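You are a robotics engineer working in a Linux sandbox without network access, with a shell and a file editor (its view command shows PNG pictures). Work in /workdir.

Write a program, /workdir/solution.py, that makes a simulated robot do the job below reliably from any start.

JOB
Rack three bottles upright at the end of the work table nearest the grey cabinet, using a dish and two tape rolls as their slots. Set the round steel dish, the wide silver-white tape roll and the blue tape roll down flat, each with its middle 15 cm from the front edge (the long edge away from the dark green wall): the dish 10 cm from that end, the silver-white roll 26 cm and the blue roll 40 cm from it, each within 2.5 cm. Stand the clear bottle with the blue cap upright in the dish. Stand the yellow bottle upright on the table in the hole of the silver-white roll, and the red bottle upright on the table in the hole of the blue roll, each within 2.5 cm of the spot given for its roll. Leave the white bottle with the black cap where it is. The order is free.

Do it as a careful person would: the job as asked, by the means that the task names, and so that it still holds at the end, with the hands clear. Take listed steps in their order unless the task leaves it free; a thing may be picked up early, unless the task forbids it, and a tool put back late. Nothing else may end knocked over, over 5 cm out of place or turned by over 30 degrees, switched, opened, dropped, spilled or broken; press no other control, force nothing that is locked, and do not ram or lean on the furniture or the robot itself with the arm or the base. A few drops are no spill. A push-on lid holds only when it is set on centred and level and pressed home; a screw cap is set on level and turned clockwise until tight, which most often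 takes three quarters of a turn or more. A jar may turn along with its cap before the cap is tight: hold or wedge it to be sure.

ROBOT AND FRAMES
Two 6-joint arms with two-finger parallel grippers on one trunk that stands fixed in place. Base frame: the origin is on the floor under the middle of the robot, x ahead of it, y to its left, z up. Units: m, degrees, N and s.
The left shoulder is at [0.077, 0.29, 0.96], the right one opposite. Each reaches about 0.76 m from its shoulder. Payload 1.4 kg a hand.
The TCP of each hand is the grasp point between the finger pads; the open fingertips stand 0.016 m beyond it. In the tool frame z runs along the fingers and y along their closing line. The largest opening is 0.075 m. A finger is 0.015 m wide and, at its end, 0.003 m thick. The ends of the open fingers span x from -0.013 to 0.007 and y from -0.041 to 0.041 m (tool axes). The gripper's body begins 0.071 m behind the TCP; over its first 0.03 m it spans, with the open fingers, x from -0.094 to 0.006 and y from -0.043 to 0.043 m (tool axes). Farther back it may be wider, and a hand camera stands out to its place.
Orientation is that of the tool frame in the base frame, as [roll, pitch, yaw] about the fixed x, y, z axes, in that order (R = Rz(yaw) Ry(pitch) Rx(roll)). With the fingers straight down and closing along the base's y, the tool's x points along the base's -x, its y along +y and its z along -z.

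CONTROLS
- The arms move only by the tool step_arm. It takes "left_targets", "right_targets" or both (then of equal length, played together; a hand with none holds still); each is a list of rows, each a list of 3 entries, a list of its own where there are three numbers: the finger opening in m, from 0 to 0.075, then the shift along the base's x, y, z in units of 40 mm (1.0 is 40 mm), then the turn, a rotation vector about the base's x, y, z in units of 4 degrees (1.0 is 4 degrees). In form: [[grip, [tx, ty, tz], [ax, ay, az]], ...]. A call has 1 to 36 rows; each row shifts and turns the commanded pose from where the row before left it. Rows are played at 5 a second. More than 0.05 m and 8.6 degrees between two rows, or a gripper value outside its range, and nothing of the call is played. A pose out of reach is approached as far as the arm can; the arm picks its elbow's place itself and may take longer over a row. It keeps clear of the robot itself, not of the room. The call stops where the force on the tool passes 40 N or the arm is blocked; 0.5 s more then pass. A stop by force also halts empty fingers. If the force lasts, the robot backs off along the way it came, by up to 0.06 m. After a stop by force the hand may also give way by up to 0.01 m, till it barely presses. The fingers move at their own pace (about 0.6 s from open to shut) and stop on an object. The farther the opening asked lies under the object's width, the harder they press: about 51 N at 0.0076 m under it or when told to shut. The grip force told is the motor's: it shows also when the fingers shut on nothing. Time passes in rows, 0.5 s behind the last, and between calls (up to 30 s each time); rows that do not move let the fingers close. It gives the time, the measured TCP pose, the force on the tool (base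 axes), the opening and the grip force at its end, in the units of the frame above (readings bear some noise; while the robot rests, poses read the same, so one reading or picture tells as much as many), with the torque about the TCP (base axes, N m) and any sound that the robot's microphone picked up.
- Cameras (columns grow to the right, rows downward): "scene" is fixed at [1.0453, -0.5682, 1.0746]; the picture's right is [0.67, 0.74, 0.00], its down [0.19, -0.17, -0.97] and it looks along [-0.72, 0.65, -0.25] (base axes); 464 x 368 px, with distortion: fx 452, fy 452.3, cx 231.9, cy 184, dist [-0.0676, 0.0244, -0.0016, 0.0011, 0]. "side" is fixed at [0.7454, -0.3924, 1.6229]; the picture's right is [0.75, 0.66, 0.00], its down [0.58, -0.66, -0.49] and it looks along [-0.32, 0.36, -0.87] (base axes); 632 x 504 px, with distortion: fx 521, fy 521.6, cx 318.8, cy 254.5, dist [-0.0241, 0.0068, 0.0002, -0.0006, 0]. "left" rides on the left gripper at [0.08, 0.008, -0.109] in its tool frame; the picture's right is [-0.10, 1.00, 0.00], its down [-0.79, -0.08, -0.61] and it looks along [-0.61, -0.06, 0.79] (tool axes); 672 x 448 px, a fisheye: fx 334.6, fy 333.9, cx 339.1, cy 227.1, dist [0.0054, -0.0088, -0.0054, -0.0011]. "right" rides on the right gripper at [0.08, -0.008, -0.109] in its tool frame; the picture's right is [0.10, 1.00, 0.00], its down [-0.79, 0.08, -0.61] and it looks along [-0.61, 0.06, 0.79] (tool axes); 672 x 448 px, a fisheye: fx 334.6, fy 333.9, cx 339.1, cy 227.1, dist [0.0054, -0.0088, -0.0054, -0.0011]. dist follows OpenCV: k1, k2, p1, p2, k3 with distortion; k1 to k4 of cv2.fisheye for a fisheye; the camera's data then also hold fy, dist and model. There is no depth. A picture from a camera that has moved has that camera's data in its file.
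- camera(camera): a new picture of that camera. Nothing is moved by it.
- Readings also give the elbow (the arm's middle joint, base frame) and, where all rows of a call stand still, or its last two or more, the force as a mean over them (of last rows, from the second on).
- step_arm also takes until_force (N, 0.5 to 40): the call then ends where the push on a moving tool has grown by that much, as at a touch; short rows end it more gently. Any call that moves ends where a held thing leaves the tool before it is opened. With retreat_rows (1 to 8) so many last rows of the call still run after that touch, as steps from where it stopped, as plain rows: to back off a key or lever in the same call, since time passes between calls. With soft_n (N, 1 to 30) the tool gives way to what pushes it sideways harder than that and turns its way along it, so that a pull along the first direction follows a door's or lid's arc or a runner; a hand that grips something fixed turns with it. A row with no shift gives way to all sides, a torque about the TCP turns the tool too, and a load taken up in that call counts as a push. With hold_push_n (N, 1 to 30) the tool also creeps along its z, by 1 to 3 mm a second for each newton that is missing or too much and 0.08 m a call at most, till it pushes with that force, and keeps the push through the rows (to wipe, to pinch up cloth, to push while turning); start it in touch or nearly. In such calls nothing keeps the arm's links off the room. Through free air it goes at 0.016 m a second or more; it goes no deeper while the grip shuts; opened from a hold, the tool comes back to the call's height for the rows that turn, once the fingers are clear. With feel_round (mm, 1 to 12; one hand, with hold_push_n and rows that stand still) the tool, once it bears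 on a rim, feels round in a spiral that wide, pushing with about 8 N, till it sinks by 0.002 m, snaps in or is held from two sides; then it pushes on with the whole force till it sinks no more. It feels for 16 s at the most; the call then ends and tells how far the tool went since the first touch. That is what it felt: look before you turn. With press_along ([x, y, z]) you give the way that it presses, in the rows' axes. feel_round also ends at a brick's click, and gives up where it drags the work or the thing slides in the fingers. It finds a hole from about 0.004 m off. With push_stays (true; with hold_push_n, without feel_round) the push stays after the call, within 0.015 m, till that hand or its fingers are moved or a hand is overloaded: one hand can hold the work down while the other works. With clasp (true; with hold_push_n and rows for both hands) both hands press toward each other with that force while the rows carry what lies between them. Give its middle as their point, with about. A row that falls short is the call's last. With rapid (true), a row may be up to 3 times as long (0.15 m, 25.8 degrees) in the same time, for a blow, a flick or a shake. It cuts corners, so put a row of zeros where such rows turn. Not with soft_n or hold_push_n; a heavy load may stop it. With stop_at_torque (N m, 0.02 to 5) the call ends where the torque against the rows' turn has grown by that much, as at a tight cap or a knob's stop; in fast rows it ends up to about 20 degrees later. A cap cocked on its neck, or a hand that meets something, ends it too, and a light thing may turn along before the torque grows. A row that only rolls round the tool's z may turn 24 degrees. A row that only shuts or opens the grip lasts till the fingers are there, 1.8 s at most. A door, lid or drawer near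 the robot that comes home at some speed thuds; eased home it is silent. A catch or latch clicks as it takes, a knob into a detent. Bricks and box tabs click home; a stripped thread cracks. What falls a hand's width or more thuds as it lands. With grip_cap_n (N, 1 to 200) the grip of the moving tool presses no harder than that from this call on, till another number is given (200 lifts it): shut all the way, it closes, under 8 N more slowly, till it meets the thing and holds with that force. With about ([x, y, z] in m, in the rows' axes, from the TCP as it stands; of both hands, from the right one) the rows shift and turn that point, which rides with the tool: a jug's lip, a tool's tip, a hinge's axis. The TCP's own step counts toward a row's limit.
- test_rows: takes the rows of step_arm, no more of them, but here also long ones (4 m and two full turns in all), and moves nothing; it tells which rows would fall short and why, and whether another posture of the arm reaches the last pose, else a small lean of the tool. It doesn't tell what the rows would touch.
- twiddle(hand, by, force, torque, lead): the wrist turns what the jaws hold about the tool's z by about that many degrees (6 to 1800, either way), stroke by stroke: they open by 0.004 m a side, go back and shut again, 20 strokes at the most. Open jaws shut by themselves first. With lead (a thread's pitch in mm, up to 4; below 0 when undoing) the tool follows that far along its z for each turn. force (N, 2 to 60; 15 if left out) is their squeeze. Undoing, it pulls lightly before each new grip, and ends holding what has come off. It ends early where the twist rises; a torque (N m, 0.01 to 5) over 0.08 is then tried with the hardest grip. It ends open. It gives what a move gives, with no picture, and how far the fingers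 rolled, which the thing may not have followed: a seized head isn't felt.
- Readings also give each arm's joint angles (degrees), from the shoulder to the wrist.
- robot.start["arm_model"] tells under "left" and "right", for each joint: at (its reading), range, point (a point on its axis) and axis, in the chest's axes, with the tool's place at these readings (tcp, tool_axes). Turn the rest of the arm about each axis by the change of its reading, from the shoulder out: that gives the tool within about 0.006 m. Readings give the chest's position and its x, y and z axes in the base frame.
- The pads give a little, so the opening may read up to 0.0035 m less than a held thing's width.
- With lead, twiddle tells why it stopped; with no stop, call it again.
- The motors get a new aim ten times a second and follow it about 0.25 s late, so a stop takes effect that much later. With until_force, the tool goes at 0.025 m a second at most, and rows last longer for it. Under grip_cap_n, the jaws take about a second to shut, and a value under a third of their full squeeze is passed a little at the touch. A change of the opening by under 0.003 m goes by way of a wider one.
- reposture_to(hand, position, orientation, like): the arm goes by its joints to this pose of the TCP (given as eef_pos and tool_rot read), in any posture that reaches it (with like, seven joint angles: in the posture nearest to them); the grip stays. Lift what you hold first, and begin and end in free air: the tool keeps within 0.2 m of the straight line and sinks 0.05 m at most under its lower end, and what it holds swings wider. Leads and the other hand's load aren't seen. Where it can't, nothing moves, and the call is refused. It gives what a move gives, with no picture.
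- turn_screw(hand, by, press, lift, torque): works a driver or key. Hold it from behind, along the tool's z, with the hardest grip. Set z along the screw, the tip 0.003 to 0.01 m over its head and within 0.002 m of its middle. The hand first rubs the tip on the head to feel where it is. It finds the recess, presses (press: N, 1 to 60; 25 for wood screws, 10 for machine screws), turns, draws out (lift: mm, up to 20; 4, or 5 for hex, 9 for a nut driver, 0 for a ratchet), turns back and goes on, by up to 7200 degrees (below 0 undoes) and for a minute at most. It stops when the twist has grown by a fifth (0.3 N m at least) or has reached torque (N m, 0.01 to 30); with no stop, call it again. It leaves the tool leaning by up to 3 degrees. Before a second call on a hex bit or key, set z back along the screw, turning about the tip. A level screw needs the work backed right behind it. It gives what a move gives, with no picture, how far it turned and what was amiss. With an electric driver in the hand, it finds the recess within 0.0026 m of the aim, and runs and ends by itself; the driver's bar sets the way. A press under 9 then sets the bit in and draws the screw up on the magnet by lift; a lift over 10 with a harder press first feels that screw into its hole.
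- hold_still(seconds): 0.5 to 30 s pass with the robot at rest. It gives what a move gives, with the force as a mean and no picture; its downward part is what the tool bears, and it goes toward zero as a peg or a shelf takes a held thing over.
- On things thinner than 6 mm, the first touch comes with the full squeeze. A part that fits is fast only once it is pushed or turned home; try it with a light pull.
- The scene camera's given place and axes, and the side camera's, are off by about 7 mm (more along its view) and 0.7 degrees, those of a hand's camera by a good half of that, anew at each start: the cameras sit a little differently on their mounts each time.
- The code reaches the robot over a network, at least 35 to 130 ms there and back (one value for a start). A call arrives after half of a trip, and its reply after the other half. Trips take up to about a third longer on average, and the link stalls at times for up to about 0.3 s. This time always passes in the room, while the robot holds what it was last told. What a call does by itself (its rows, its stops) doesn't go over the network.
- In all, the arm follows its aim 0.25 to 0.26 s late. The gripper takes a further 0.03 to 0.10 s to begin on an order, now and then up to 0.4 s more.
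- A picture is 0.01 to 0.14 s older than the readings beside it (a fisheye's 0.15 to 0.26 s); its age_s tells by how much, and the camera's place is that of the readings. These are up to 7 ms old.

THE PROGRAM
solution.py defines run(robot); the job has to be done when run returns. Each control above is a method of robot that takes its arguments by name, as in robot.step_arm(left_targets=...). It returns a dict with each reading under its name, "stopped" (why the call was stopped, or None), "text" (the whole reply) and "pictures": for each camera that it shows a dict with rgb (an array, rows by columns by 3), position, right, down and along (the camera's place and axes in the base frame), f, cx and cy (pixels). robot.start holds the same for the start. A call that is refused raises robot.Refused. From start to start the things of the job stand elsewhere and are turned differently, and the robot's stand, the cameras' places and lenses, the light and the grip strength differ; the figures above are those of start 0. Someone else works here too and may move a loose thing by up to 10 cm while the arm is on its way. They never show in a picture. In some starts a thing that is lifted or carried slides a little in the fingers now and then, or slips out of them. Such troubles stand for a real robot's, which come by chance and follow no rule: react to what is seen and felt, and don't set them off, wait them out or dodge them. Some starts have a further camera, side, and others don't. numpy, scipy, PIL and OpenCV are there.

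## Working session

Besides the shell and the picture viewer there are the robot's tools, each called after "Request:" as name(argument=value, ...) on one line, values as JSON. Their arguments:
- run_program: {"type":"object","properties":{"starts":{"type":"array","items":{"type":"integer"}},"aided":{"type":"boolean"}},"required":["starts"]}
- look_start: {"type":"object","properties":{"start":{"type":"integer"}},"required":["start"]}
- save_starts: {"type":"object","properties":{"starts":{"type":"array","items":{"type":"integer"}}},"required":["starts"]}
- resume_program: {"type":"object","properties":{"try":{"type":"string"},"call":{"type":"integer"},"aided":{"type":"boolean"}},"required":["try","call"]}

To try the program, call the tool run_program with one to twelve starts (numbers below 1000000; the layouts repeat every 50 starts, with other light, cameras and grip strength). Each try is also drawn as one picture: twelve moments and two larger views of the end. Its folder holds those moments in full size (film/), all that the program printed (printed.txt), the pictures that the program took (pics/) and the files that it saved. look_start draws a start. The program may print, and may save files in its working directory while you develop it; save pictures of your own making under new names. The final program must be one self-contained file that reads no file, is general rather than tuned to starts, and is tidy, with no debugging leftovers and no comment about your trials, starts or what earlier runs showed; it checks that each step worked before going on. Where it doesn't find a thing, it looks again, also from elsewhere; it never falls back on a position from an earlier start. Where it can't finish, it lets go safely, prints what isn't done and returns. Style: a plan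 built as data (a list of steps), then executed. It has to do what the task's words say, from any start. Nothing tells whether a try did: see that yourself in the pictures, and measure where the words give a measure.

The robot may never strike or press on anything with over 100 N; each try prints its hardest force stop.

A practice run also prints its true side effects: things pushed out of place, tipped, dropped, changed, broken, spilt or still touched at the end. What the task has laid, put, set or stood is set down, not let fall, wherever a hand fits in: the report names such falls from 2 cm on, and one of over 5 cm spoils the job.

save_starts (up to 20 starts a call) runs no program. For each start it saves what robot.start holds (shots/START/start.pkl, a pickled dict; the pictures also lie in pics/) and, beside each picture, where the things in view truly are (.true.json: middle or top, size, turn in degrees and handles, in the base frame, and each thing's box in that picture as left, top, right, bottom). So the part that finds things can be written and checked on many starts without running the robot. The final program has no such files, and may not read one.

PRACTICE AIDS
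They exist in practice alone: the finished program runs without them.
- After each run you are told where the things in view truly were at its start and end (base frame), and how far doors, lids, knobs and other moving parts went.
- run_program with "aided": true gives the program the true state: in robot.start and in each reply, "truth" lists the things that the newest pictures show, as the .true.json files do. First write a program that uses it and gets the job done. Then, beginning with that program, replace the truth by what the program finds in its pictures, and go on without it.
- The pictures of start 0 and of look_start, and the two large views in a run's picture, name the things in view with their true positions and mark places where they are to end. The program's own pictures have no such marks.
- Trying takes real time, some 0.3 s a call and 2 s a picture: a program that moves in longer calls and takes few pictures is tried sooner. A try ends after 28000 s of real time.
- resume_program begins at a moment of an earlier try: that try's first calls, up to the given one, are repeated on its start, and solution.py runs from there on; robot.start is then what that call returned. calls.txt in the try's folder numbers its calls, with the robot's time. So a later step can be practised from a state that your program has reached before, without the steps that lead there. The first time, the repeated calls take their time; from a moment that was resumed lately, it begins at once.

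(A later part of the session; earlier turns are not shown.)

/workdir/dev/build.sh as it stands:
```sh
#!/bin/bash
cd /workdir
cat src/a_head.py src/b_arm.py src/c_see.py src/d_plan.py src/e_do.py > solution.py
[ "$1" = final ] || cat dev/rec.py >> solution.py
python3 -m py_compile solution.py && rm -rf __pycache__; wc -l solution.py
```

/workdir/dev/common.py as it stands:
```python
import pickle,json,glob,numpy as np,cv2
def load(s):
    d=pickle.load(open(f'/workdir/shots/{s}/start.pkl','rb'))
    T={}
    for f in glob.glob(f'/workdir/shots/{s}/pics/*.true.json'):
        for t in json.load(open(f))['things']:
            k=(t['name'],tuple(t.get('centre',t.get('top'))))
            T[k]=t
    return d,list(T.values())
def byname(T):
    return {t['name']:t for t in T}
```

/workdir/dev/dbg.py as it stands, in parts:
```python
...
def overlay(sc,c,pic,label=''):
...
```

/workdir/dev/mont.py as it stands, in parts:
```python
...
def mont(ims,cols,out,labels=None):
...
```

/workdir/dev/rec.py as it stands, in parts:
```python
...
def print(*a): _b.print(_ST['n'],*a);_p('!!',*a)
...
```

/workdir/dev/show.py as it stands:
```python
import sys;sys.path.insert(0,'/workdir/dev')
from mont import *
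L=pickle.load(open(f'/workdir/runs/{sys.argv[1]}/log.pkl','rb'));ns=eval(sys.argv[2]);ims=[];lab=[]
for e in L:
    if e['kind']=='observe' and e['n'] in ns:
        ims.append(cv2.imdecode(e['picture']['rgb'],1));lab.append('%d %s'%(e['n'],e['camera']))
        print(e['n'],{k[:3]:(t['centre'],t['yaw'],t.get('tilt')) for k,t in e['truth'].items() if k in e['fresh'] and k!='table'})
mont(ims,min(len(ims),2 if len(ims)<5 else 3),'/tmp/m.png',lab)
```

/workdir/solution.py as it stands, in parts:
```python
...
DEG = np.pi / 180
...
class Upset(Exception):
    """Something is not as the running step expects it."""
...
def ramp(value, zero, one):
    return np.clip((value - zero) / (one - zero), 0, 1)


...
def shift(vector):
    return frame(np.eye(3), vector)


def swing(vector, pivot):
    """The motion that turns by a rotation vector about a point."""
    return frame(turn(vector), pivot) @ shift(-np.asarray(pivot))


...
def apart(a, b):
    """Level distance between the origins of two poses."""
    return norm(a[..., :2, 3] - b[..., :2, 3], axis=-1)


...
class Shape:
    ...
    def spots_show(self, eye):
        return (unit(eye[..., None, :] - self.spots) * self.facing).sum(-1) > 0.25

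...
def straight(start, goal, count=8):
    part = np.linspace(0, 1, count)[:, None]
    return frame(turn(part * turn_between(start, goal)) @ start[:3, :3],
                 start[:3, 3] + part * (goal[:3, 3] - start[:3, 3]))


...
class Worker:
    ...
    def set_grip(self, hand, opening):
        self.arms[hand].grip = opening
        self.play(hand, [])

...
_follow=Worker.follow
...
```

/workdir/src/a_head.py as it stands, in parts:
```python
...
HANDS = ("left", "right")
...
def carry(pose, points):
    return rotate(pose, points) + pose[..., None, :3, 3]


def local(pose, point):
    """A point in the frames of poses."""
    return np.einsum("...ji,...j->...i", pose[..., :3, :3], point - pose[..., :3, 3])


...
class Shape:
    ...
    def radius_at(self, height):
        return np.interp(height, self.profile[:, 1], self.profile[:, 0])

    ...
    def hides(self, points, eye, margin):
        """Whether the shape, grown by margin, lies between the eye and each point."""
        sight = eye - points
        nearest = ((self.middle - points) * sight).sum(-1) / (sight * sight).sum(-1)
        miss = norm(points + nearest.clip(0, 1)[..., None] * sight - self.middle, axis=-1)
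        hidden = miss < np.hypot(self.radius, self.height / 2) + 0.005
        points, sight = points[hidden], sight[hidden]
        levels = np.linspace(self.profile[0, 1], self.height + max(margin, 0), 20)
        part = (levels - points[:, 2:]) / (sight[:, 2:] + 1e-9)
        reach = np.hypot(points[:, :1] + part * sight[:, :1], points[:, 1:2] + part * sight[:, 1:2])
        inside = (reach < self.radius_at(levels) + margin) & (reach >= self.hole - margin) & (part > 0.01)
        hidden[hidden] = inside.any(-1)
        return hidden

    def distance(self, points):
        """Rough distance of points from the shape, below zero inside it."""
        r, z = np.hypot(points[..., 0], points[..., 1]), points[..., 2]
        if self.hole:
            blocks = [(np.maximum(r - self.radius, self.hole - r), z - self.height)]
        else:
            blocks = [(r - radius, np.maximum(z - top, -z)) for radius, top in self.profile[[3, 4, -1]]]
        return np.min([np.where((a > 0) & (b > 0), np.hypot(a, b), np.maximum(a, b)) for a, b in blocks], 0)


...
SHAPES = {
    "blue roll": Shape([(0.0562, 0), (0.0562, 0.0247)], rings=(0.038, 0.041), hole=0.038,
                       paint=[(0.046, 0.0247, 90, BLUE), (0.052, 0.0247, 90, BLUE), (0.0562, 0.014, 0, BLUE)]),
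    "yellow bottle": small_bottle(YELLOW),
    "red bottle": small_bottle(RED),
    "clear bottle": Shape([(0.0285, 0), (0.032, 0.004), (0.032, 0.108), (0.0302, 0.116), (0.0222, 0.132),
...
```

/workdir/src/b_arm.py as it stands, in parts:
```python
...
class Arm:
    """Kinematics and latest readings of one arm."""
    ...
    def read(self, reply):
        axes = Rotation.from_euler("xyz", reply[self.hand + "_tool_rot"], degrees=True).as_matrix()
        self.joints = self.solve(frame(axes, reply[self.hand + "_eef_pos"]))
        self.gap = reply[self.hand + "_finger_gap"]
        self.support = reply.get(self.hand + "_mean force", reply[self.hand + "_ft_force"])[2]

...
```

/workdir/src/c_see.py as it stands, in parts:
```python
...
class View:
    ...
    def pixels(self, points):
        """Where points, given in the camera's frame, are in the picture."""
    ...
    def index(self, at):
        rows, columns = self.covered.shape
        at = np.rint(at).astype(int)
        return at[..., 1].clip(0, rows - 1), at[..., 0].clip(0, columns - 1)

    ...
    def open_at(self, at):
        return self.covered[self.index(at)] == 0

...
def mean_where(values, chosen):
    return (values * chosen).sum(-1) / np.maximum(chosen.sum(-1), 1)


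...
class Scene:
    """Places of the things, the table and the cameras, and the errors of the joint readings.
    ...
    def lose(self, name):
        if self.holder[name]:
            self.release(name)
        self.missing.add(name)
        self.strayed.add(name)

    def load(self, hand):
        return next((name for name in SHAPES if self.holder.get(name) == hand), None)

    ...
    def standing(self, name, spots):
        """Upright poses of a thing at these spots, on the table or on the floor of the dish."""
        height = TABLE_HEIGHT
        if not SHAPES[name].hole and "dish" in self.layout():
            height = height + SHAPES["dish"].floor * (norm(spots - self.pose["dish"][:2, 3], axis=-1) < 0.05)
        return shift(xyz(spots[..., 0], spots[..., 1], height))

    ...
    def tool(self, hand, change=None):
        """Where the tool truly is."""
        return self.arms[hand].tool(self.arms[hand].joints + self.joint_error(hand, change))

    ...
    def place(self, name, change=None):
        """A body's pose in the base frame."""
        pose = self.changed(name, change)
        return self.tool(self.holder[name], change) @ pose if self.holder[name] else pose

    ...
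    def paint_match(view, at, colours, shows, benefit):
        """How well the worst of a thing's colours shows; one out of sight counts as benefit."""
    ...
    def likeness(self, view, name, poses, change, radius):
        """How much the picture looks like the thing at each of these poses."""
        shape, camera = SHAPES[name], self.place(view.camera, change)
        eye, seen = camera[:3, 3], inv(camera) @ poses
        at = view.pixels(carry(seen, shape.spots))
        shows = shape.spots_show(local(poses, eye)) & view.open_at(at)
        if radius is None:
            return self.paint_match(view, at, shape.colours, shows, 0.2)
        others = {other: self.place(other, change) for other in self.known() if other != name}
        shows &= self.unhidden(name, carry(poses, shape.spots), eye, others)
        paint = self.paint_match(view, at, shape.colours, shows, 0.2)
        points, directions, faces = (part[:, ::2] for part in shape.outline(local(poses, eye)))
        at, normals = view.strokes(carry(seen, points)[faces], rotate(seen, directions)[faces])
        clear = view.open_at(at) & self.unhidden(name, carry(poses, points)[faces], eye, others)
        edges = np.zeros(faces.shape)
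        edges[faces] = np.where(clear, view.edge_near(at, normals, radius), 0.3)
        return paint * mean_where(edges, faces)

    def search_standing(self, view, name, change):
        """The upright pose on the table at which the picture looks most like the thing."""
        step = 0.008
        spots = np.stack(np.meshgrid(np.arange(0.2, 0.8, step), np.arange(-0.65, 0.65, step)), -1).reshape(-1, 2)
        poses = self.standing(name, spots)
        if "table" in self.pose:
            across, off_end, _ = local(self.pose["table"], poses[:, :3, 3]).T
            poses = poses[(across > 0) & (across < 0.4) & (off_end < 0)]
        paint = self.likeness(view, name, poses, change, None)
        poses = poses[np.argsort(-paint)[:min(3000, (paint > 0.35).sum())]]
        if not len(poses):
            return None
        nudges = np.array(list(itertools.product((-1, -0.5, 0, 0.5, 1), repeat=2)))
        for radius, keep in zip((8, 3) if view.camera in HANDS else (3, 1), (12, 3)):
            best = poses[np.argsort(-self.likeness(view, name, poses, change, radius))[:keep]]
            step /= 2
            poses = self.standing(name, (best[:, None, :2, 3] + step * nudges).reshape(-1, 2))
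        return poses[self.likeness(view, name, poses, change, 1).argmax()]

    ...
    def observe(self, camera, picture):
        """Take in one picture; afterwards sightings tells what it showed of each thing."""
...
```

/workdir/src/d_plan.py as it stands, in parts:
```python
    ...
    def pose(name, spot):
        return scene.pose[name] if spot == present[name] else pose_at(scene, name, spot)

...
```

```bash
cd /workdir && grep -n -B3 -A3 MISSING runs/008_start9/trace.txt | sed -n 8,60p | cut -c1-240; echo; grep -B4 -A3 MISSING runs/008_start12/trace.txt | cut -c1-240; echo; grep -B12 -A16 'STOP' runs/008_start15/trace.txt | cut -c1-240; cat dev/mont.py; python3 dev/show.py 008_start9 "[8,10,19,21]"
```

```text
--
93-   70 LOOK right 0.8s blu 0.5/0.89 e=0,-1,1 | yel 1.0/0.79 e=0,-1,0 | red 1.0/0.72 e=0,-2,0 | cle 0.6/0.67 e=-1,0,0 | whi 0.8/0.66 e=0,-1,0 | sil 0.9/0.98 e=1,-2,0 | dis 0.7/0.41 e=0,1,0 | tab 0.72
94-   71 t=135.0 r n= 6 d=[ 8.  -1.7  3.1] p=[ 379.8 -244.1  841.7] g=55.0/55.0 gf=0 F=[-3.7  0.4  0.1] 
95-   72 t=138.2 r n= 9 d=[ -4.4  -2.7 -50.5] p=[ 378.5 -248.6  793.8] g=55.0/55.0 gf=0 F=[-0.4  0.3  1.5] 
96:   73 LOOK right 1.0s yel 1.0/0.72 e=0,-1,0 | red 0.9/0.78 e=1,-1,0 | cle MISSING | whi 0.8/0.57 e=0,0,0 | sil 0.9/0.85 e=2,-2,0 | dis 0.6/0.36 e=0,1,0 | tab 0.58
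97-   74 t=141.1 r n= 6 d=[ 1.8  4.1 -3.6] p=[ 376.8 -245.1  788.6] g=55.0/55.0 gf=0 F=[-2.1 -1.3  1.9] 
98-   75 t=142.9 r n= 6 d=[ 5.8 -1.2  1. ] p=[ 383.3 -245.5  790. ] g=55.0/55.0 gf=0 F=[-1.6  0.2  2.2] 
99-   76 t=144.4 r n= 3 d=[0. 0. 0.] p=[ 383.4 -245.4  790. ] g=20.4/0.0 gf=58 F=[-2.5  0.2  1.4] 
100-   77 t=146.6 r n= 8 d=[ 4.7  0.7 32. ] p=[ 375.6 -245.7  807.5] g=20.4/0.0 gf=58 F=[-0.3 -0.1 -5.8] 
101:   78 LOOK scene 2.2s blu 1.0/0.87 e=-1,0,1 | yel 1.0/0.76 e=0,-1,0 | red 0.7/0.75 e=0,-1,0 | cle MISSING | whi 1.0/0.78 e=-1,0,0 | dis 1.0/0.63 e=0,1,0 | tab 0.96
102:   79 LOOK right 3.7s yel 1.0/0.68 e=0,-1,0 | red 1.0/0.73 e=1,-1,0 | cle MISSING | whi 0.8/0.60 e=-1,0,0 | sil* 0.7/0.92 e=1,-2,0 tilt 2/2 | dis 0.7/0.37 e=0,1,0 | tab 0.62
103-   80 t=161.0 r n=36 d=[ 67.8 444.7  21.9] p=[452.1 192.4 838.4] g=20.4/0.0 gf=58 F=[2.1 2.9 0.5] 
104-   81 t=162.6 r n= 5 d=[ -1.6  -2.1 -28.4] p=[449.8 190.8 806.4] g=20.4/0.0 gf=58 F=[ 0.1  0.  -1. ] 
105-        err [ 1.5 -6.7 -7.3] top 100
106:   82 LOOK right 3.6s cle MISSING | sil* 0.7/0.96 e=0,-4,3 tilt 2/1 | dis 0.5/0.68 e=1,1,0 | tab 0.37
107-   83 t=168.2 r n= 7 d=[ 3.8 14.8  4.9] p=[453.3 203.4 807.5] g=20.4/0.0 gf=58 F=[-6.  -8.5 -1.1] 
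108:   84 LOOK right 3.1s cle MISSING | sil* 0.7/0.97 e=0,-3,2 tilt 0/1 | dis 0.5/0.82 e=0,1,0 | tab 0.00
109-   85 t=173.4 r n= 7 d=[ -4.9  -2.2 -12.9] p=[451.1 203.6 798.1] g=20.4/0.0 gf=59 F=[ 1.1  1.1 -0.1] 
110-   86 t=175.2 r n= 6 d=[-0.9 -0.9 -7.5] p=[451.5 204.1 798.2] g=20.4/0.0 gf=58 F=[1.8 2.1 1.8] 
111-   87 t=177.0 r n= 6 d=[-0.2  0.1 -3. ] p=[452.1 204.9 798.2] g=20.4/0.0 gf=58 F=[2.6 2.9 2.1] 
--
113-   89 t=180.9 r n= 3 d=[0. 0. 0.] p=[453.2 204.6 798.3] g=24.4/24.4 gf=0 F=[-0.2 -0.2  0.1] 
114-   90 t=182.1 r n= 3 d=[0. 0. 0.] p=[452.9 204.9 798.3] g=30.2/30.4 gf=0 F=[-2.1 -2.8  0. ] 
115-   91 t=183.5 r n= 3 d=[0. 0. 0.] p=[453.1 204.7 798.4] g=54.4/54.4 gf=0 F=[ 0.1  0.2 -0.1] 
116:   92 LOOK right 2.8s cle MISSING | sil 0.9/0.89 e=1,-1,0 | dis 0.5/0.76 e=0,0,0 | tab 0.00
117-   93 t=189.2 r n=11 d=[ 1.9  2.6 76.5] p=[456.3 210.  858.4] g=54.4/54.4 gf=0 F=[ 2.1  1.9 -1.5] 
118:   94 LOOK right 2.2s cle MISSING | sil 0.7/0.99 e=1,0,0 | dis 0.9/0.79 e=0,0,0 | tab 0.96
119-!! Planning again: the clear bottle is no longer where it was
120-   95 t=195.3 r n=16 d=[  0.5  -2.2 110.3] p=[456.7 210.4 985.1] g=54.4/54.4 gf=0 F=[-0.5 -1.7 -0.2] 
121-   96 t=202.7 r n=33 d=[-221.8 -716.8   41.8] p=[ 233.9 -505.1 1021.3] g=54.4/54.4 gf=0 F=[-1.8  4.1 -3.1] 

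   58 t=106.7 r n=11 d=[  43.2    5.4 -174.7] p=[ 383.1 -207.7  847. ] g=55.0/55.0 gf=0 F=[-0.8  0.7  2.9] 
        err [-2.7 -2.6 -1.5] top 0
   59 LOOK right 1.5s blu 0.4/1.00 e=0,1,0 | yel 1.0/0.76 e=0,1,0 | red 0.9/0.75 e=0,1,0 | cle 0.6/0.36 e=-1,1,0 | whi 0.7/0.80 e=0,1,0 | sil 0.9/0.98 e=0,1,0 | dis 0.5/0.35 e=-1,2,0 | tab 0.84
   60 t=111.4 r n= 9 d=[  2.9   1.7 -44. ] p=[ 385.7 -206.5  802.8] g=55.0/55.0 gf=0 F=[0.  0.3 2.6] 
   61 LOOK right 1.0s yel 0.7/0.62 e=0,1,0 | red 0.7/0.83 e=0,1,0 | cle MISSING | whi 0.5/0.54 e=0,1,0 | sil 0.9/0.86 e=0,1,0 | dis 0.6/0.55 e=-1,2,0 | tab 0.54
   62 t=114.3 r n= 6 d=[ 0.1  1.8 -5.6] p=[ 386.  -204.9  797.4] g=55.0/55.0 gf=0 F=[-0.8  1.   2.9] 
   63 t=115.9 r n= 3 d=[0. 0. 0.] p=[ 386.  -204.5  796.8] g=20.2/0.0 gf=58 F=[-0.9 -0.3  2.8] 
   64 t=118.1 r n= 8 d=[ 6.8  2.  33.7] p=[ 379.1 -206.5  815.3] g=20.2/0.0 gf=58 F=[-0.1  0.5 -5.9] 

        err [-0.2 -0.2 -4.1] top 0
   91 LOOK left 0.7s blu 0.9/0.72 e=-1,0,0 | yel 0.9/0.70 e=0,1,0 | red 0.6/0.81 e=-1,0,0 | sil 0.8/0.98 e=-1,1,0 | dis 0.1/1.00 e=-2,1,0 | tab 0.55
   92 t=176.6 l n= 9 d=[ 35.1 -37.2 -84.3] p=[390.4  15.3 932.6] g=74.6/75.0 gf=0 F=[-4.5  4.3 -1.1] 
        err [ 1.9 -0.8  1.3] top 0
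   93 LOOK left 0.3s blu 0.7/0.76 e=0,0,0 | yel 0.9/0.71 e=0,0,0 | red 0.6/0.83 e=-1,0,0 | sil 0.5/0.98 e=-1,1,0 | tab 0.98
   94 t=181.5 l n=12 d=[ -4.8   3.1 -83. ] p=[388.   15.6 854. ] g=74.6/75.0 gf=0 F=[0.1 0.1 2.2] 
   95 LOOK left 0.2s yel 0.9/0.77 e=-1,1,0 | red 0.3/0.97 e=-1,0,0 | sil 0.5/0.97 e=-1,1,0 | tab 0.95
   96 t=183.6 l n= 6 d=[ 1.2  1.2 -7.5] p=[389.   15.6 846.9] g=74.6/75.0 gf=0 F=[ 0.1 -0.1  1.9] 
   97 t=185.0 l n= 3 d=[0. 0. 0.] p=[389.   15.6 845.1] g=42.5/0.0 gf=56 F=[-1.8  1.6  1.3] 
   98 t=187.0 l n= 7 d=[ 3.  -2.9 36.1] p=[386.7  17.2 861.7] g=42.5/0.0 gf=56 F=[ 0.1  0.1 -4.1] 
   99 LOOK scene 0.3s blu 1.0/0.90 e=-1,1,0 | red 1.0/0.68 e=-1,0,0 | cle 0.8/0.69 e=-2,0,0 | whi 1.0/0.84 e=0,1,0 | sil 1.0/0.99 e=-1,1,0 | dis 0.7/0.60 e=-2,1,0 | tab 0.98
  100 LOOK left 0.2s yel* 0.4/0.85 e=-1,2,2 tilt 2/1 | red 0.6/0.80 e=-1,0,0 | sil 0.5/0.99 e=-1,1,0 | tab 0.98
  101 t=190.1 l n=20 d=[ 89.5 160.9  51.8] p=[397.5  21.2 945.4] g=0.0/0.0 gf=43 F=[ 3.6 -4.3  1.6] STOP stopped in row 8 (left hand): the held thing left the tool; the commanded pose is now the measured one[stopped in row 8 (left hand): th
!! Planning again: the left arm stopped in row 8 (left hand): the held thing left the tool; the commanded pose is now the measured one
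  102 t=192.5 l n= 9 d=[ 0.  -0.3 35.2] p=[396.   20.1 985.3] g=0.0/0.0 gf=43 F=[-5.2  4.7 -3.2] 
  103 t=196.3 l n=15 d=[-94.1 251.2  38.5] p=[ 305.9  270.8 1021.1] g=75.0/75.0 gf=0 F=[ 3.2 -1.3  2. ] 
        err [0.8 0.4 0.6] top 36
  104 LOOK scene 2.1s blu 1.0/0.91 e=-1,1,0 | yel 1.0/0.78 e=-16,16,-8 | red 1.0/0.71 e=-1,0,0 | cle 0.8/0.66 e=-1,0,0 | whi 1.0/0.80 e=-1,1,0 | sil 1.0/0.99 e=-1,1,0 | dis 0.7/0.53 e=-2,1,0 | tab 0.98
  105 LOOK side 1.1s blu 1.0/0.84 e=-1,1,0 | yel 0.9/0.82 e=-1,1,0 | red 1.0/0.80 e=-1,1,0 | cle 1.0/0.81 e=-1,1,0 | whi 1.0/0.91 e=-1,0,0 | sil 1.0/0.98 e=-1,1,0 | dis 0.8/0.52 e=-2,2,0 | tab 0.89
  106 LOOK left 0.3s blu 1.0/0.76 e=-1,1,0 | yel 1.0/0.74 e=-1,1,0 | red 1.0/0.76 e=-1,1,0 | cle 0.7/0.90 e=-2,1,0 | whi 0.4/0.95 e=0,0,0 | sil 0.8/0.96 e=-1,2,0 | dis 0.8/0.90 e=-2,2,0 | tab 0.80
STEP yellow bottle left (0.15, 0.26) p10 y-15 o75
  107 t=203.5 l n=13 d=[  38.6 -238.3   -4.7] p=[ 340.7   31.4 1018.4] g=75.0/75.0 gf=0 F=[-4.   4.4 -3.3] 
        err [-0.5 -2.4 -0.3] top 0
  108 LOOK left 0.3s blu 0.5/0.77 e=-1,1,0 | yel 0.9/0.89 e=-1,2,0 | red 1.0/0.71 e=0,1,0 | cle 0.8/0.93 e=-2,1,0 | whi 1.0/0.80 e=0,1,0 | sil 1.0/0.99 e=-1,2,0 | dis 0.7/0.86 e=-2,2,0 | tab 0.82
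  109 t=206.6 l n= 9 d=[ 48.9 -10.6 -89. ] p=[387.7  23.  929.4] g=75.0/75.0 gf=0 F=[-5.7  4.5 -2. ] 
        err [-0.3  3.1 -1.5] top 0
  110 LOOK left 0.3s blu 0.5/0.77 e=0,1,0 | yel 0.9/0.83 e=-1,2,0 | red 0.9/0.76 e=0,1,0 | cle 0.2/0.90 e=-2,1,0 | whi 1.0/0.85 e=0,0,0 | sil 1.0/0.99 e=-1,2,0 | dis 0.5/0.79 e=-2,2,0 | tab 0.67
  111 t=211.5 l n=12 d=[ -4.   -2.4 -79.5] p=[387.9  19.3 853.9] g=75.0/75.0 gf=0 F=[0.1 0.3 2.2] 
  112 LOOK left 2.1s blu 0.3/0.89 e=0,1,0 | yel 0.9/0.62 e=0,2,0 | red 1.0/0.78 e=0,1,0 | whi 0.7/0.62 e=0,0,0 | sil 1.0/0.99 e=-1,2,0 | dis 0.2/0.84 e=-2,2,0 | tab 0.97
import sys;sys.path.insert(0,'/workdir/dev')
from common import *
def mont(ims,cols,out,labels=None):
    h=max(i.shape[0] for i in ims);w=max(i.shape[1] for i in ims)
    rows=(len(ims)+cols-1)//cols
    M=np.zeros((rows*h,cols*w,3),np.uint8)
    for k,i in enumerate(ims):
        i=np.ascontiguousarray(i).copy()
        if labels: cv2.putText(i,str(labels[k]),(5,20),0,0.6,(255,255,0),2)
        M[k//cols*h:k//cols*h+i.shape[0],k%cols*w:k%cols*w+i.shape[1]]=i
    cv2.imwrite(out,M[:,:,::-1])
if __name__=='__main__':
    for c,n,cols in (('scene',12,4),('side',9,3),('left',9,3),('right',9,3)):
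        mont([load(s)[0]['pictures'][c]['rgb'] for s in range(n)],cols,f'/tmp/m_{c}.png',list(range(n)))
8 {'dis': ([0.515, -0.11, 0.781], -90.0, 0), 'cle': ([0.37, 0.149, 0.844], 38.0, 0), 'sil': ([0.393, -0.288, 0.784], -180.0, 0), 'yel': ([0.382, 0.04, 0.824], -45.0, 0), 'blu': ([0.53, -0.26, 0.772], -90.0, 0), 'red': ([0.377, -0.092, 0.824], 168.0, 0), 'whi': ([0.45, -0.38, 0.824], -90.0, 0)}
10 {'dis': ([0.528, -0.032, 0.781], -87.0, 0), 'cle': ([0.37, 0.149, 0.844], 38.0, 0), 'sil': ([0.393, -0.288, 0.784], -180.0, 0), 'yel': ([0.382, 0.04, 0.824], -45.0, 0), 'blu': ([0.53, -0.26, 0.772], -90.0, 0), 'red': ([0.377, -0.092, 0.824], 168.0, 0), 'whi': ([0.45, -0.38, 0.824], -90.0, 0)}
19 {'dis': ([0.528, -0.032, 0.781], -87.0, 0), 'cle': ([0.37, 0.149, 0.844], 38.0, 0), 'sil': ([0.393, -0.288, 0.784], -180.0, 0), 'yel': ([0.382, 0.04, 0.824], -45.0, 0), 'blu': ([0.53, -0.26, 0.772], -90.0, 0), 'red': ([0.377, -0.092, 0.824], 168.0, 0)}
21 {'dis': ([0.528, -0.032, 0.781], -87.0, 0), 'cle': ([0.37, 0.149, 0.844], 38.0, 0), 'sil': ([0.393, -0.288, 0.784], -180.0, 0), 'yel': ([0.382, 0.04, 0.824], -45.0, 0), 'blu': ([0.53, -0.26, 0.772], -90.0, 0), 'red': ([0.377, -0.092, 0.824], 168.0, 0)}
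```

View /tmp/m.png

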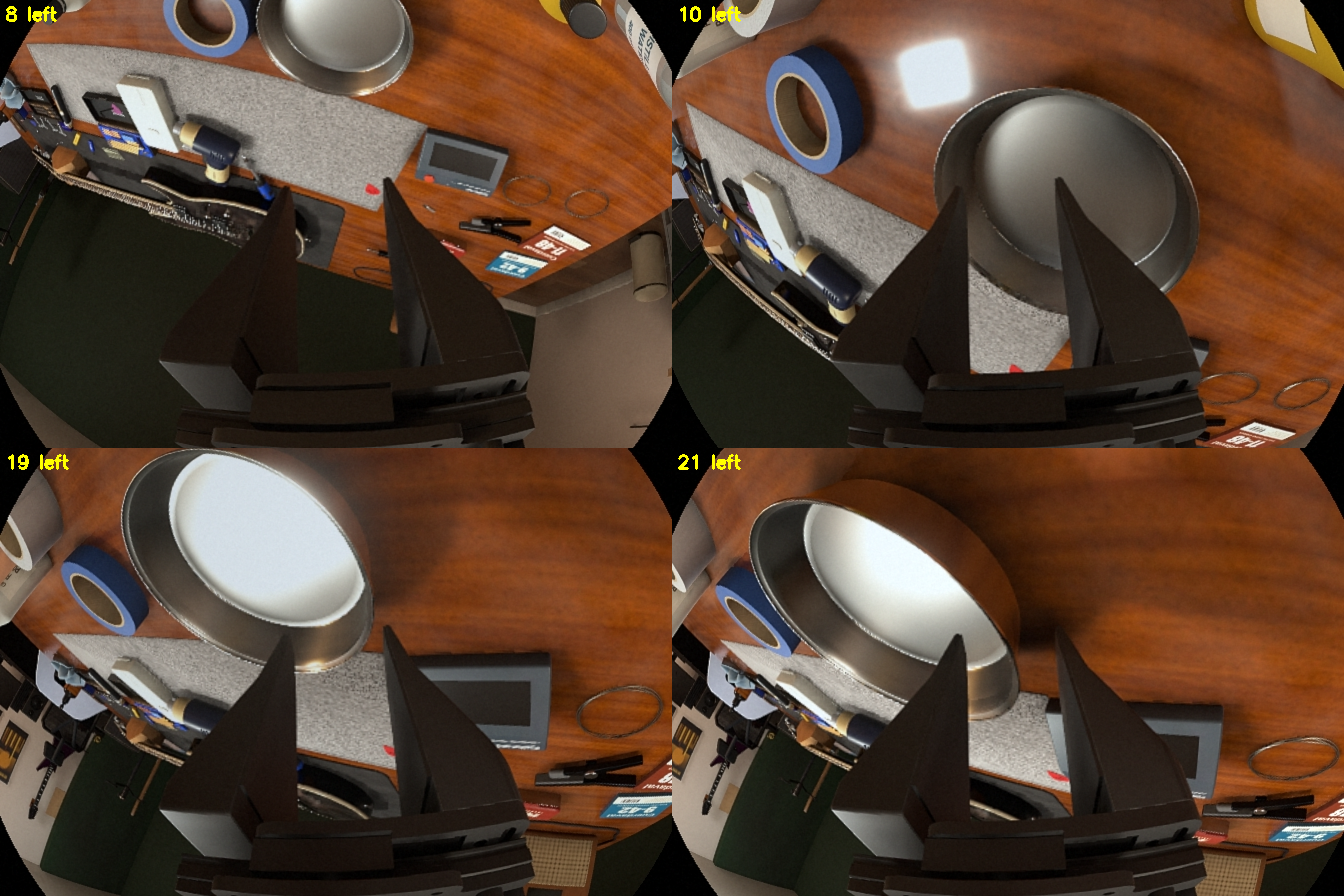

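```bash
cd /workdir && cat > dev/replay.py <<'EOF'
import sys,time,re;sys.path.insert(0,'/workdir/dev')
from mont import *
exec(''.join(open('/workdir/src/'+f).read() for f in('a_head.py','b_arm.py','c_see.py','d_plan.py','e_do.py')))
exec(open('/workdir/dev/dbg.py').read())
np.set_printoptions(suppress=True,linewidth=250,precision=1)
def line(s,e):
    txt=[];T=e['truth']
    for n in SHAPES:
        if n in s.missing: txt.append(n[:3]+' MISSING');continue
        g=s.sightings[n]
        if g.share<0.05: continue
        x=''
        if n in T and 'table' in T and 'table' in s.pose:
            x=' e=%d,%d,%d'%tuple(np.rint(err(s,e,n)*1e3))+('' if n in e['fresh'] else '?')
            if s.holder[n] or T[n].get('tilt'): x+=' tilt %.0f/%s'%(np.degrees(np.arccos(min(1,s.place(n)[2,2]))),T[n].get('tilt'))
        txt.append('%s%s %.1f/%.2f%s'%(n[:3],'*' if s.holder[n] else '',g.share,g.match,x))
    return ' | '.join(txt)+' | tab %.2f'%s.sightings['table'].match
def err(s,e,n):
    T=e['truth'];c=local(s.pose['table'],carry(s.place(n),np.array([[0,0,T[n]['size'][2]/2]]))[0]);tc=T['table']['centre']
    return c-(np.array(T[n]['centre'])-[tc[0]-0.5,tc[1]+0.855,0.76])
def events(run):
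    L=pickle.load(open(f'/workdir/runs/{run}/log.pkl','rb'));S=L[0]['start']
    arms={h:Arm(h,S) for h in HANDS};sc=Scene(arms,S['pictures']);last=-1
    for e in L[1:]:
        if 'arms' in e:
            if e['kind']=='lose' and e['n']==last: continue
            for h,(q,g) in e['arms'].items(): arms[h].joints,arms[h].gap=q.copy(),g
        if e['kind']=='observe':
            last=e['n'];e['pic']={**e['picture'],'rgb':cv2.imdecode(e['picture']['rgb'],1)}
            yield sc,e
        elif e['kind'] in('take','release','lose'): getattr(sc,e['kind'])(*e['args'])
if __name__=='__main__':
    run=sys.argv[1];ns=eval(sys.argv[2]);ims=[]
    for sc,e in events(run):
        if e['n']>max(ns): break
        t=time.process_time();sc.observe(e['camera'],e['pic'])
        if e['n']>=min(ns): print(e['n'],e['camera'],'%.1fs'%(time.process_time()-t),line(sc,e))
        if e['n'] in ns: ims.append(overlay(sc,e['camera'],e['pic'],str(e['n'])))
    if 0<len(ims)<10: mont(ims,min(len(ims),2 if len(ims)<5 else 3),'/tmp/m.png')
EOF
export OMP_NUM_THREADS=1 OPENBLAS_NUM_THREADS=1; time python3 dev/replay.py 008_start9 "[70,73,78,79]"
```

```text
70 right 1.0s blu 0.5/0.89 e=0,-1,1 | yel 1.0/0.79 e=0,-1,0 | red 1.0/0.72 e=0,-2,0 | cle 0.6/0.67 e=-1,0,0 | whi 0.8/0.66 e=0,-1,0 | sil 0.9/0.98 e=1,-2,0 | dis 0.7/0.41 e=0,1,0 | tab 0.72
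73 right 1.2s yel 1.0/0.72 e=0,-1,0 | red 0.9/0.78 e=1,-1,0 | cle MISSING | whi 0.8/0.57 e=0,0,0 | sil 0.9/0.85 e=2,-2,0 | dis 0.6/0.36 e=0,1,0 | tab 0.58
78 scene 2.5s blu 1.0/0.87 e=-1,0,1 | yel 1.0/0.76 e=0,-1,0 | red 0.7/0.75 e=0,-1,0 | cle MISSING | whi 1.0/0.78 e=-1,0,0 | dis 1.0/0.63 e=0,1,0 | tab 0.96
79 right 3.7s yel 1.0/0.68 e=0,-1,0 | red 1.0/0.73 e=1,-1,0 | cle MISSING | whi 0.8/0.60 e=-1,0,0 | sil* 0.7/0.92 e=1,-2,0 tilt 2/2 | dis 0.7/0.37 e=0,1,0 | tab 0.62
real	0m24.435s
user	0m23.292s
sys	0m1.072s
```

View /tmp/m.png

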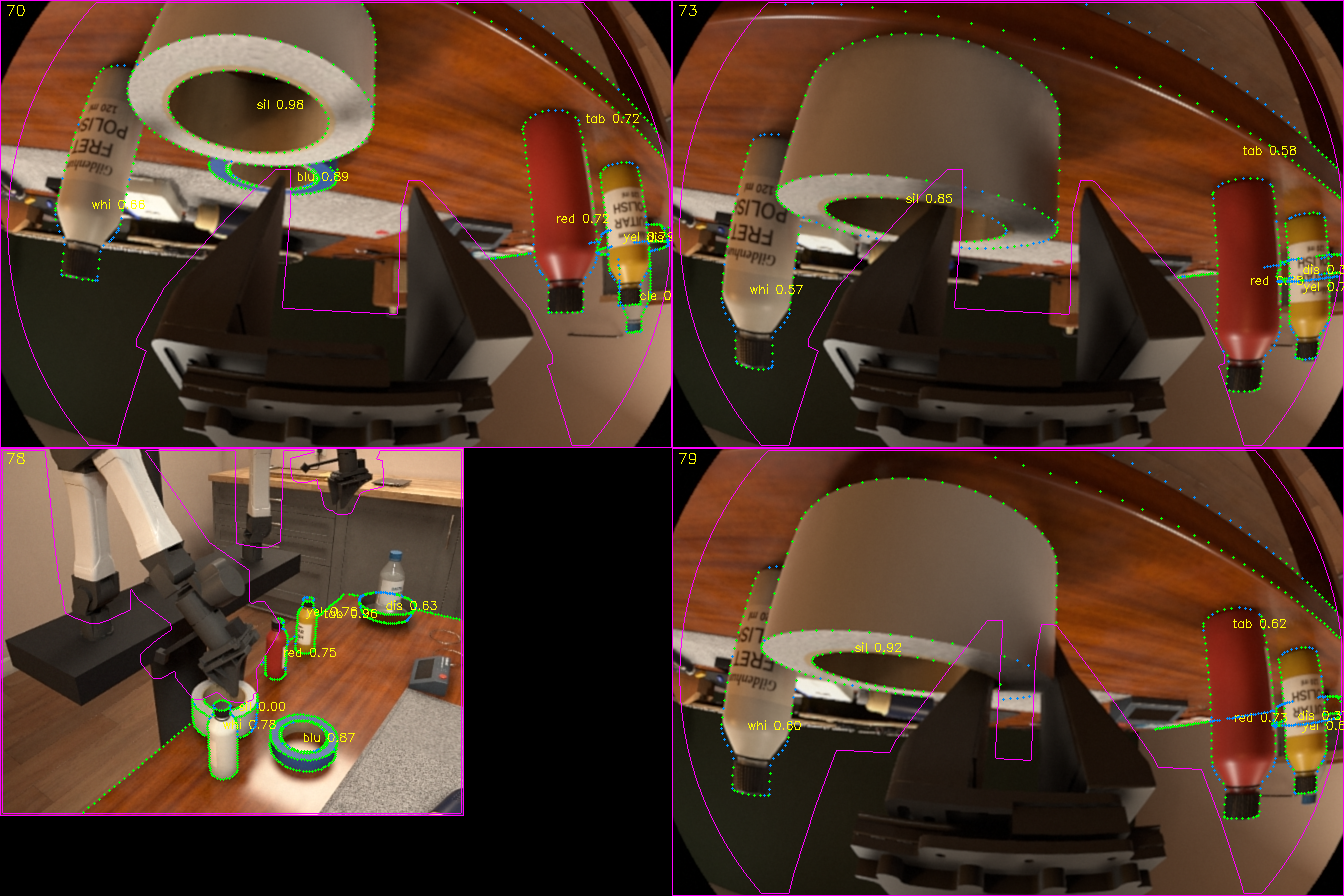

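```bash
cd /workdir && python3 - <<'EOF'
p='src/a_head.py';s=open(p).read()
old=s[s.index("        sight = eye - points\n        nearest"):s.index("    def distance(self, points):")]
new='''        sight, ball = eye - points, np.hypot(self.radius, self.height / 2) + 0.005
        nearest = ((self.middle - points) * sight).sum(-1, keepdims=True) / (sight * sight).sum(-1, keepdims=True)
        hidden = norm(points + nearest.clip(0, 1) * sight - self.middle, axis=-1) < ball
        points, sight, nearest = points[hidden], sight[hidden], nearest[hidden]
        span = ball / norm(sight, axis=1, keepdims=True)
        ends = ([self.profile[0, 1], self.height + max(margin, 0)] - points[:, 2:]) / (sight[:, 2:] + 1e-9)
        first, last = ends.clip(nearest - span, nearest + span).T
        part = np.linspace(first, last, 24)
        x, y, z = np.moveaxis(points + part[..., None] * sight, -1, 0)
        reach = np.hypot(x, y)
        inside = (reach < self.radius_at(z) + margin) & (reach >= self.hole - margin) & (part > 0.01)
        hidden[hidden] = inside.any(0) & (first != last)
        return hidden

'''
open(p,'w').write(s.replace(old,new))
EOF
cat > /tmp/t1.py <<'EOF'
import sys;sys.path.insert(0,'/workdir/dev')
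from replay import *
for sc,e in events('008_start9'):
    if e['n'] in (10,78):
        name='dish' if e['n']==10 else 'clear bottle'
        if e['n']==78: sc.lose(name)
        ot=Scene.try_at
        def tr(s,view,nm,pose,change,needed):
            T=e['truth'];tc=T['table']['centre']
            tp=carry(s.place('table',change),np.array([np.array(T[nm]['centre'])-[tc[0]-0.5,tc[1]+0.855,0.76]]))[0]
            P=s.standing(nm,tp[None,:2])
            print('try',nm,pose[:3,3]*1e3,'true',tp*1e3,'lik',[ (float(s.likeness(view,nm,pose[None],change,r)[0].round(2)),float(s.likeness(view,nm,P,change,r)[0].round(2))) for r in (None,8,3,1)])
            oj=Scene.judge
            def j(s,v,n,c):
                r=oj(s,v,n,c);print('   judge',n,r);return r
            Scene.judge=j;r=ot(s,view,nm,pose,change,needed);Scene.judge=oj;return r
        Scene.try_at=tr
        sc.observe(e['camera'],e['pic']);Scene.try_at=ot
    else: sc.observe(e['camera'],e['pic'])
    if e['n'] in (10,70,73,78): print(e['n'],line(sc,e))
    if e['n']==78: break
EOF
export OMP_NUM_THREADS=1 OPENBLAS_NUM_THREADS=1; python3 /tmp/t1.py
```

```text
try dish [ 716. -407.  760.] true [528.4 -30.7 781. ] lik [(1.0, 1.0), (0.71, 0.69), (0.56, 0.67), (0.45, 0.63)]
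   judge dish Sighting(share=np.float64(1.0), match=np.float64(0.2805755395683453))
   judge dish Sighting(share=np.float64(1.0), match=np.float64(0.35251798561151076))
10 blu 1.0/0.98 e=-1,1,1 | yel 0.1/1.00 e=-1,1,0 | sil 0.2/0.97 e=-1,1,0 | dis MISSING | tab 0.00
70 blu 0.5/0.89 e=0,-1,1 | yel 1.0/0.77 e=0,-1,0 | red 1.0/0.72 e=0,-2,0 | cle 0.4/0.89 e=-1,0,0 | whi 0.8/0.66 e=0,-1,0 | sil 0.9/0.98 e=1,-2,0 | dis 0.4/0.56 e=0,1,0 | tab 0.76
73 yel 1.0/0.73 e=0,-1,0 | red 0.9/0.78 e=1,-1,0 | whi 0.8/0.57 e=0,0,0 | sil 0.9/0.85 e=2,-1,0 | dis 0.2/0.76 e=0,1,0 | tab 0.65
try clear bottle [495. 299. 774.] true [484.7 333.  858. ] lik [(1.0, 1.0), (0.67, 0.65), (0.57, 0.56), (0.46, 0.44)]
   judge clear bottle Sighting(share=np.float64(0.8627450980392157), match=np.float64(0.4431818181818182))
   judge clear bottle Sighting(share=np.float64(0.8627450980392157), match=np.float64(0.4318181818181818))
try clear bottle [496.3 281.7 786.4] true [484.7 333.  858. ] lik [(1.0, 1.0), (0.75, 0.65), (0.66, 0.56), (0.55, 0.44)]
   judge clear bottle Sighting(share=np.float64(0.9438202247191011), match=np.float64(0.4166666666666667))
   judge clear bottle Sighting(share=np.float64(0.8651685393258427), match=np.float64(0.5974025974025974))
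78 blu 1.0/0.87 e=-1,0,1 | yel 1.0/0.76 e=0,-1,0 | red 0.7/0.75 e=0,-1,0 | cle MISSING | whi 1.0/0.78 e=-1,0,0 | dis 1.0/0.64 e=0,1,0 | tab 0.96
```

```bash
cd /workdir && grep -H -B4 "left the tool" runs/00[3-8]*/trace.txt runs/00[3-8]*/printed.txt 2>/dev/null | grep -v LOOK | cut -c1-200 | head -50; ls runs/008_start15; cat runs/008_start15/printed.txt
```

```text
runs/005_start12/trace.txt-   13 t= 25.6 l n= 4 d=[0. 0. 0.] p=[520.3   4.9 804.6] g=2.6/0.0 gf=58 F=[-1.1  0.9  1.4] 
runs/005_start12/trace.txt-   14 t= 27.5 l n= 7 d=[-0.2  0.1 30. ] p=[512.3  10.4 808.9] g=2.6/0.0 gf=58 F=[-1.7  0.9 -4.2] 
runs/005_start12/trace.txt-   15 t= 29.7 l n= 7 d=[ 7.8 -5.4 25.7] p=[517.7   8.4 830.7] g=2.2/0.0 gf=58 F=[ 1.9 -0.3 -4.1] 
runs/005_start12/trace.txt:   17 t= 32.6 l n=32 d=[-88.7 365.3  10.7] p=[551.3  51.  905.4] g=0.0/0.0 gf=44 F=[-6.1  2.4 -0.6] STOP stopped in row 9 (left hand): the held thing left the tool; the comm
runs/005_start12/trace.txt:!! Planning again: the left arm stopped: stopped in row 9 (left hand): the held thing left the tool; the commanded pose is now the measured one
--
runs/008_start15/trace.txt-   97 t=185.0 l n= 3 d=[0. 0. 0.] p=[389.   15.6 845.1] g=42.5/0.0 gf=56 F=[-1.8  1.6  1.3] 
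runs/008_start15/trace.txt-   98 t=187.0 l n= 7 d=[ 3.  -2.9 36.1] p=[386.7  17.2 861.7] g=42.5/0.0 gf=56 F=[ 0.1  0.1 -4.1] 
runs/008_start15/trace.txt:  101 t=190.1 l n=20 d=[ 89.5 160.9  51.8] p=[397.5  21.2 945.4] g=0.0/0.0 gf=43 F=[ 3.6 -4.3  1.6] STOP stopped in row 8 (left hand): the held thing left the tool; the comm
runs/008_start15/trace.txt:!! Planning again: the left arm stopped in row 8 (left hand): the held thing left the tool; the commanded pose is now the measured one
--
runs/004_start2/printed.txt-   92 t=162.9 l n= 4 d=[0. 0. 0.] p=[488.8 352.  936.7] g=28.5/0.0 gf=50 F=[-0.3  0.2  0.8] 
runs/004_start2/printed.txt-   93 t=164.9 l n= 7 d=[-0. -0. 25.] p=[485.4 351.3 953.1] g=28.2/0.0 gf=51 F=[-1.7 -0.2 -0.1] 
runs/004_start2/printed.txt-   94 t=166.5 l n= 5 d=[3.4 0.7 8.6] p=[484.8 350.9 956.2] g=28.2/0.0 gf=51 F=[ 0.3  0.7 -3.4] 
runs/004_start2/printed.txt:   96 t=169.6 l n=13 d=[ 2.5 23.7 49.2] p=[ 491.4  368.  1046.4] g=0.0/0.0 gf=37 F=[-2.9  0.  -1.9] STOP stopped in row 10 (left hand): the held thing left the tool; the co
runs/004_start2/printed.txt:the left arm stopped: stopped in row 10 (left hand): the held thing left the tool; the commanded pose is now the measured one
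--
runs/005_start12/printed.txt:17 Planning again: the left arm stopped: stopped in row 9 (left hand): the held thing left the tool; the commanded pose is now the measured one
--
runs/008_start15/printed.txt:101 Planning again: the left arm stopped in row 8 (left hand): the held thing left the tool; the commanded pose is now the measured one
calls.txt
film
film.png
log.pkl
pics
printed.txt
solution.py
trace.txt
101 Planning again: the left arm stopped in row 8 (left hand): the held thing left the tool; the commanded pose is now the measured one
187 All three bottles are racked.
```

```bash
cd /workdir && python3 - <<'EOF'
p='src/c_see.py';s=open(p).read()
old='''        for radius, keep in zip((8, 3) if view.camera in HANDS else (3, 1), (12, 3)):'''
new='''        for radius, keep in zip((8, 3) if view.camera in HANDS else (3, 1), (30, 4)):'''
assert old in s;s=s.replace(old,new)
old='''        """How much the picture looks like the thing at each of these poses."""
        shape, camera = SHAPES[name], self.place(view.camera, change)
        eye, seen = camera[:3, 3], inv(camera) @ poses
        at = view.pixels(carry(seen, shape.spots))
        shows = shape.spots_show(local(poses, eye)) & view.open_at(at)
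        if radius is None:
            return self.paint_match(view, at, shape.colours, shows, 0.2)
'''
new='''        """How much the picture looks like the thing at each of these poses; far from its last place counts less."""
        shape, camera = SHAPES[name], self.place(view.camera, change)
        eye, seen = camera[:3, 3], inv(camera) @ poses
        near = 1 - 0.25 * ramp(apart(poses, self.place(name)), 0.13, 0.3) if name in self.pose else 1
        at = view.pixels(carry(seen, shape.spots))
        shows = shape.spots_show(local(poses, eye)) & view.open_at(at)
        if radius is None:
            return near * self.paint_match(view, at, shape.colours, shows, 0.2)
'''
assert old in s;s=s.replace(old,new)
s=s.replace("        return paint * mean_where(edges, faces)","        return near * paint * mean_where(edges, faces)")
open(p,'w').write(s)
EOF
export OMP_NUM_THREADS=1 OPENBLAS_NUM_THREADS=1; python3 /tmp/t1.py | head -5
cat > dev/sab.py <<'EOF'

_DONE=set()
def _sab(w,hand,poses,pace):
    """Practice only: let a thing go on its way, to exercise the recovery."""
    name=w.scene.load(hand)
    rng=np.random.default_rng(int(abs(w.robot.start['left_eef_pos'][0])*1e4)+_SEED)
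    victim=rng.choice(_VICTIMS);frac=rng.uniform(*_FRAC);tilt=rng.uniform(*_TILT);ang=rng.uniform(0,6.3)
    if _DONE or name!=victim: return
    _DONE.add(name)
    k=max(2,int(len(poses)*frac));P=poses[:k].copy()
    low=w.scene.place(name)[2,3]-0.76+P[-1][2,3]-poses[0][2,3]
    last=shift(max(0,_H-low)*Z)@P[-1]
    last=swing(tilt*DEG*np.array([np.cos(ang),np.sin(ang),0]),last[:3,3])@last
    _follow(w,hand,np.concatenate([P,last[None]]),pace)
    g=w.arms[hand].gap
    w.set_grip(hand,min(0.075,g+0.04))
    _follow(w,hand,straight(w.scene.tool(hand),shift(0.08*Z)@w.scene.tool(hand)),0.03)
    w.set_grip(hand,0.0)
    raise Upset('TEST DROP of %s at %.2f tilt %.0f'%(name,frac,tilt))
_SAB=_sab
EOF
dev/build.sh; cat dev/sab.py >> solution.py; cat >> solution.py <<'EOF'
_VICTIMS=['clear bottle','yellow bottle','red bottle'];_FRAC=(0.05,0.5);_TILT=(15,25);_H=0.03;_SEED=0
EOF
```

```text
try dish [528. -30. 760.] true [528.4 -30.7 781. ] lik [(1.0, 1.0), (0.7, 0.69), (0.68, 0.67), (0.64, 0.63)]
   judge dish Sighting(share=np.float64(0.6914893617021277), match=np.float64(0.9846153846153847))
   judge dish Sighting(share=np.float64(0.6914893617021277), match=np.float64(0.9538461538461539))
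10 blu 1.0/0.96 e=-1,1,1 | yel 0.1/1.00 e=-2,1,0 | sil 0.2/0.97 e=-1,1,0 | dis 0.7/0.95 e=-1,2,0 | tab 0.00
70 blu 0.5/0.89 e=0,-1,1 | yel 1.0/0.77 e=0,-1,0 | red 1.0/0.72 e=0,-2,0 | cle 0.4/0.89 e=-1,0,0 | whi 0.8/0.66 e=0,-1,0 | sil 0.9/0.98 e=1,-2,0 | dis 0.4/0.56 e=0,1,0 | tab 0.76
1595 solution.py
```

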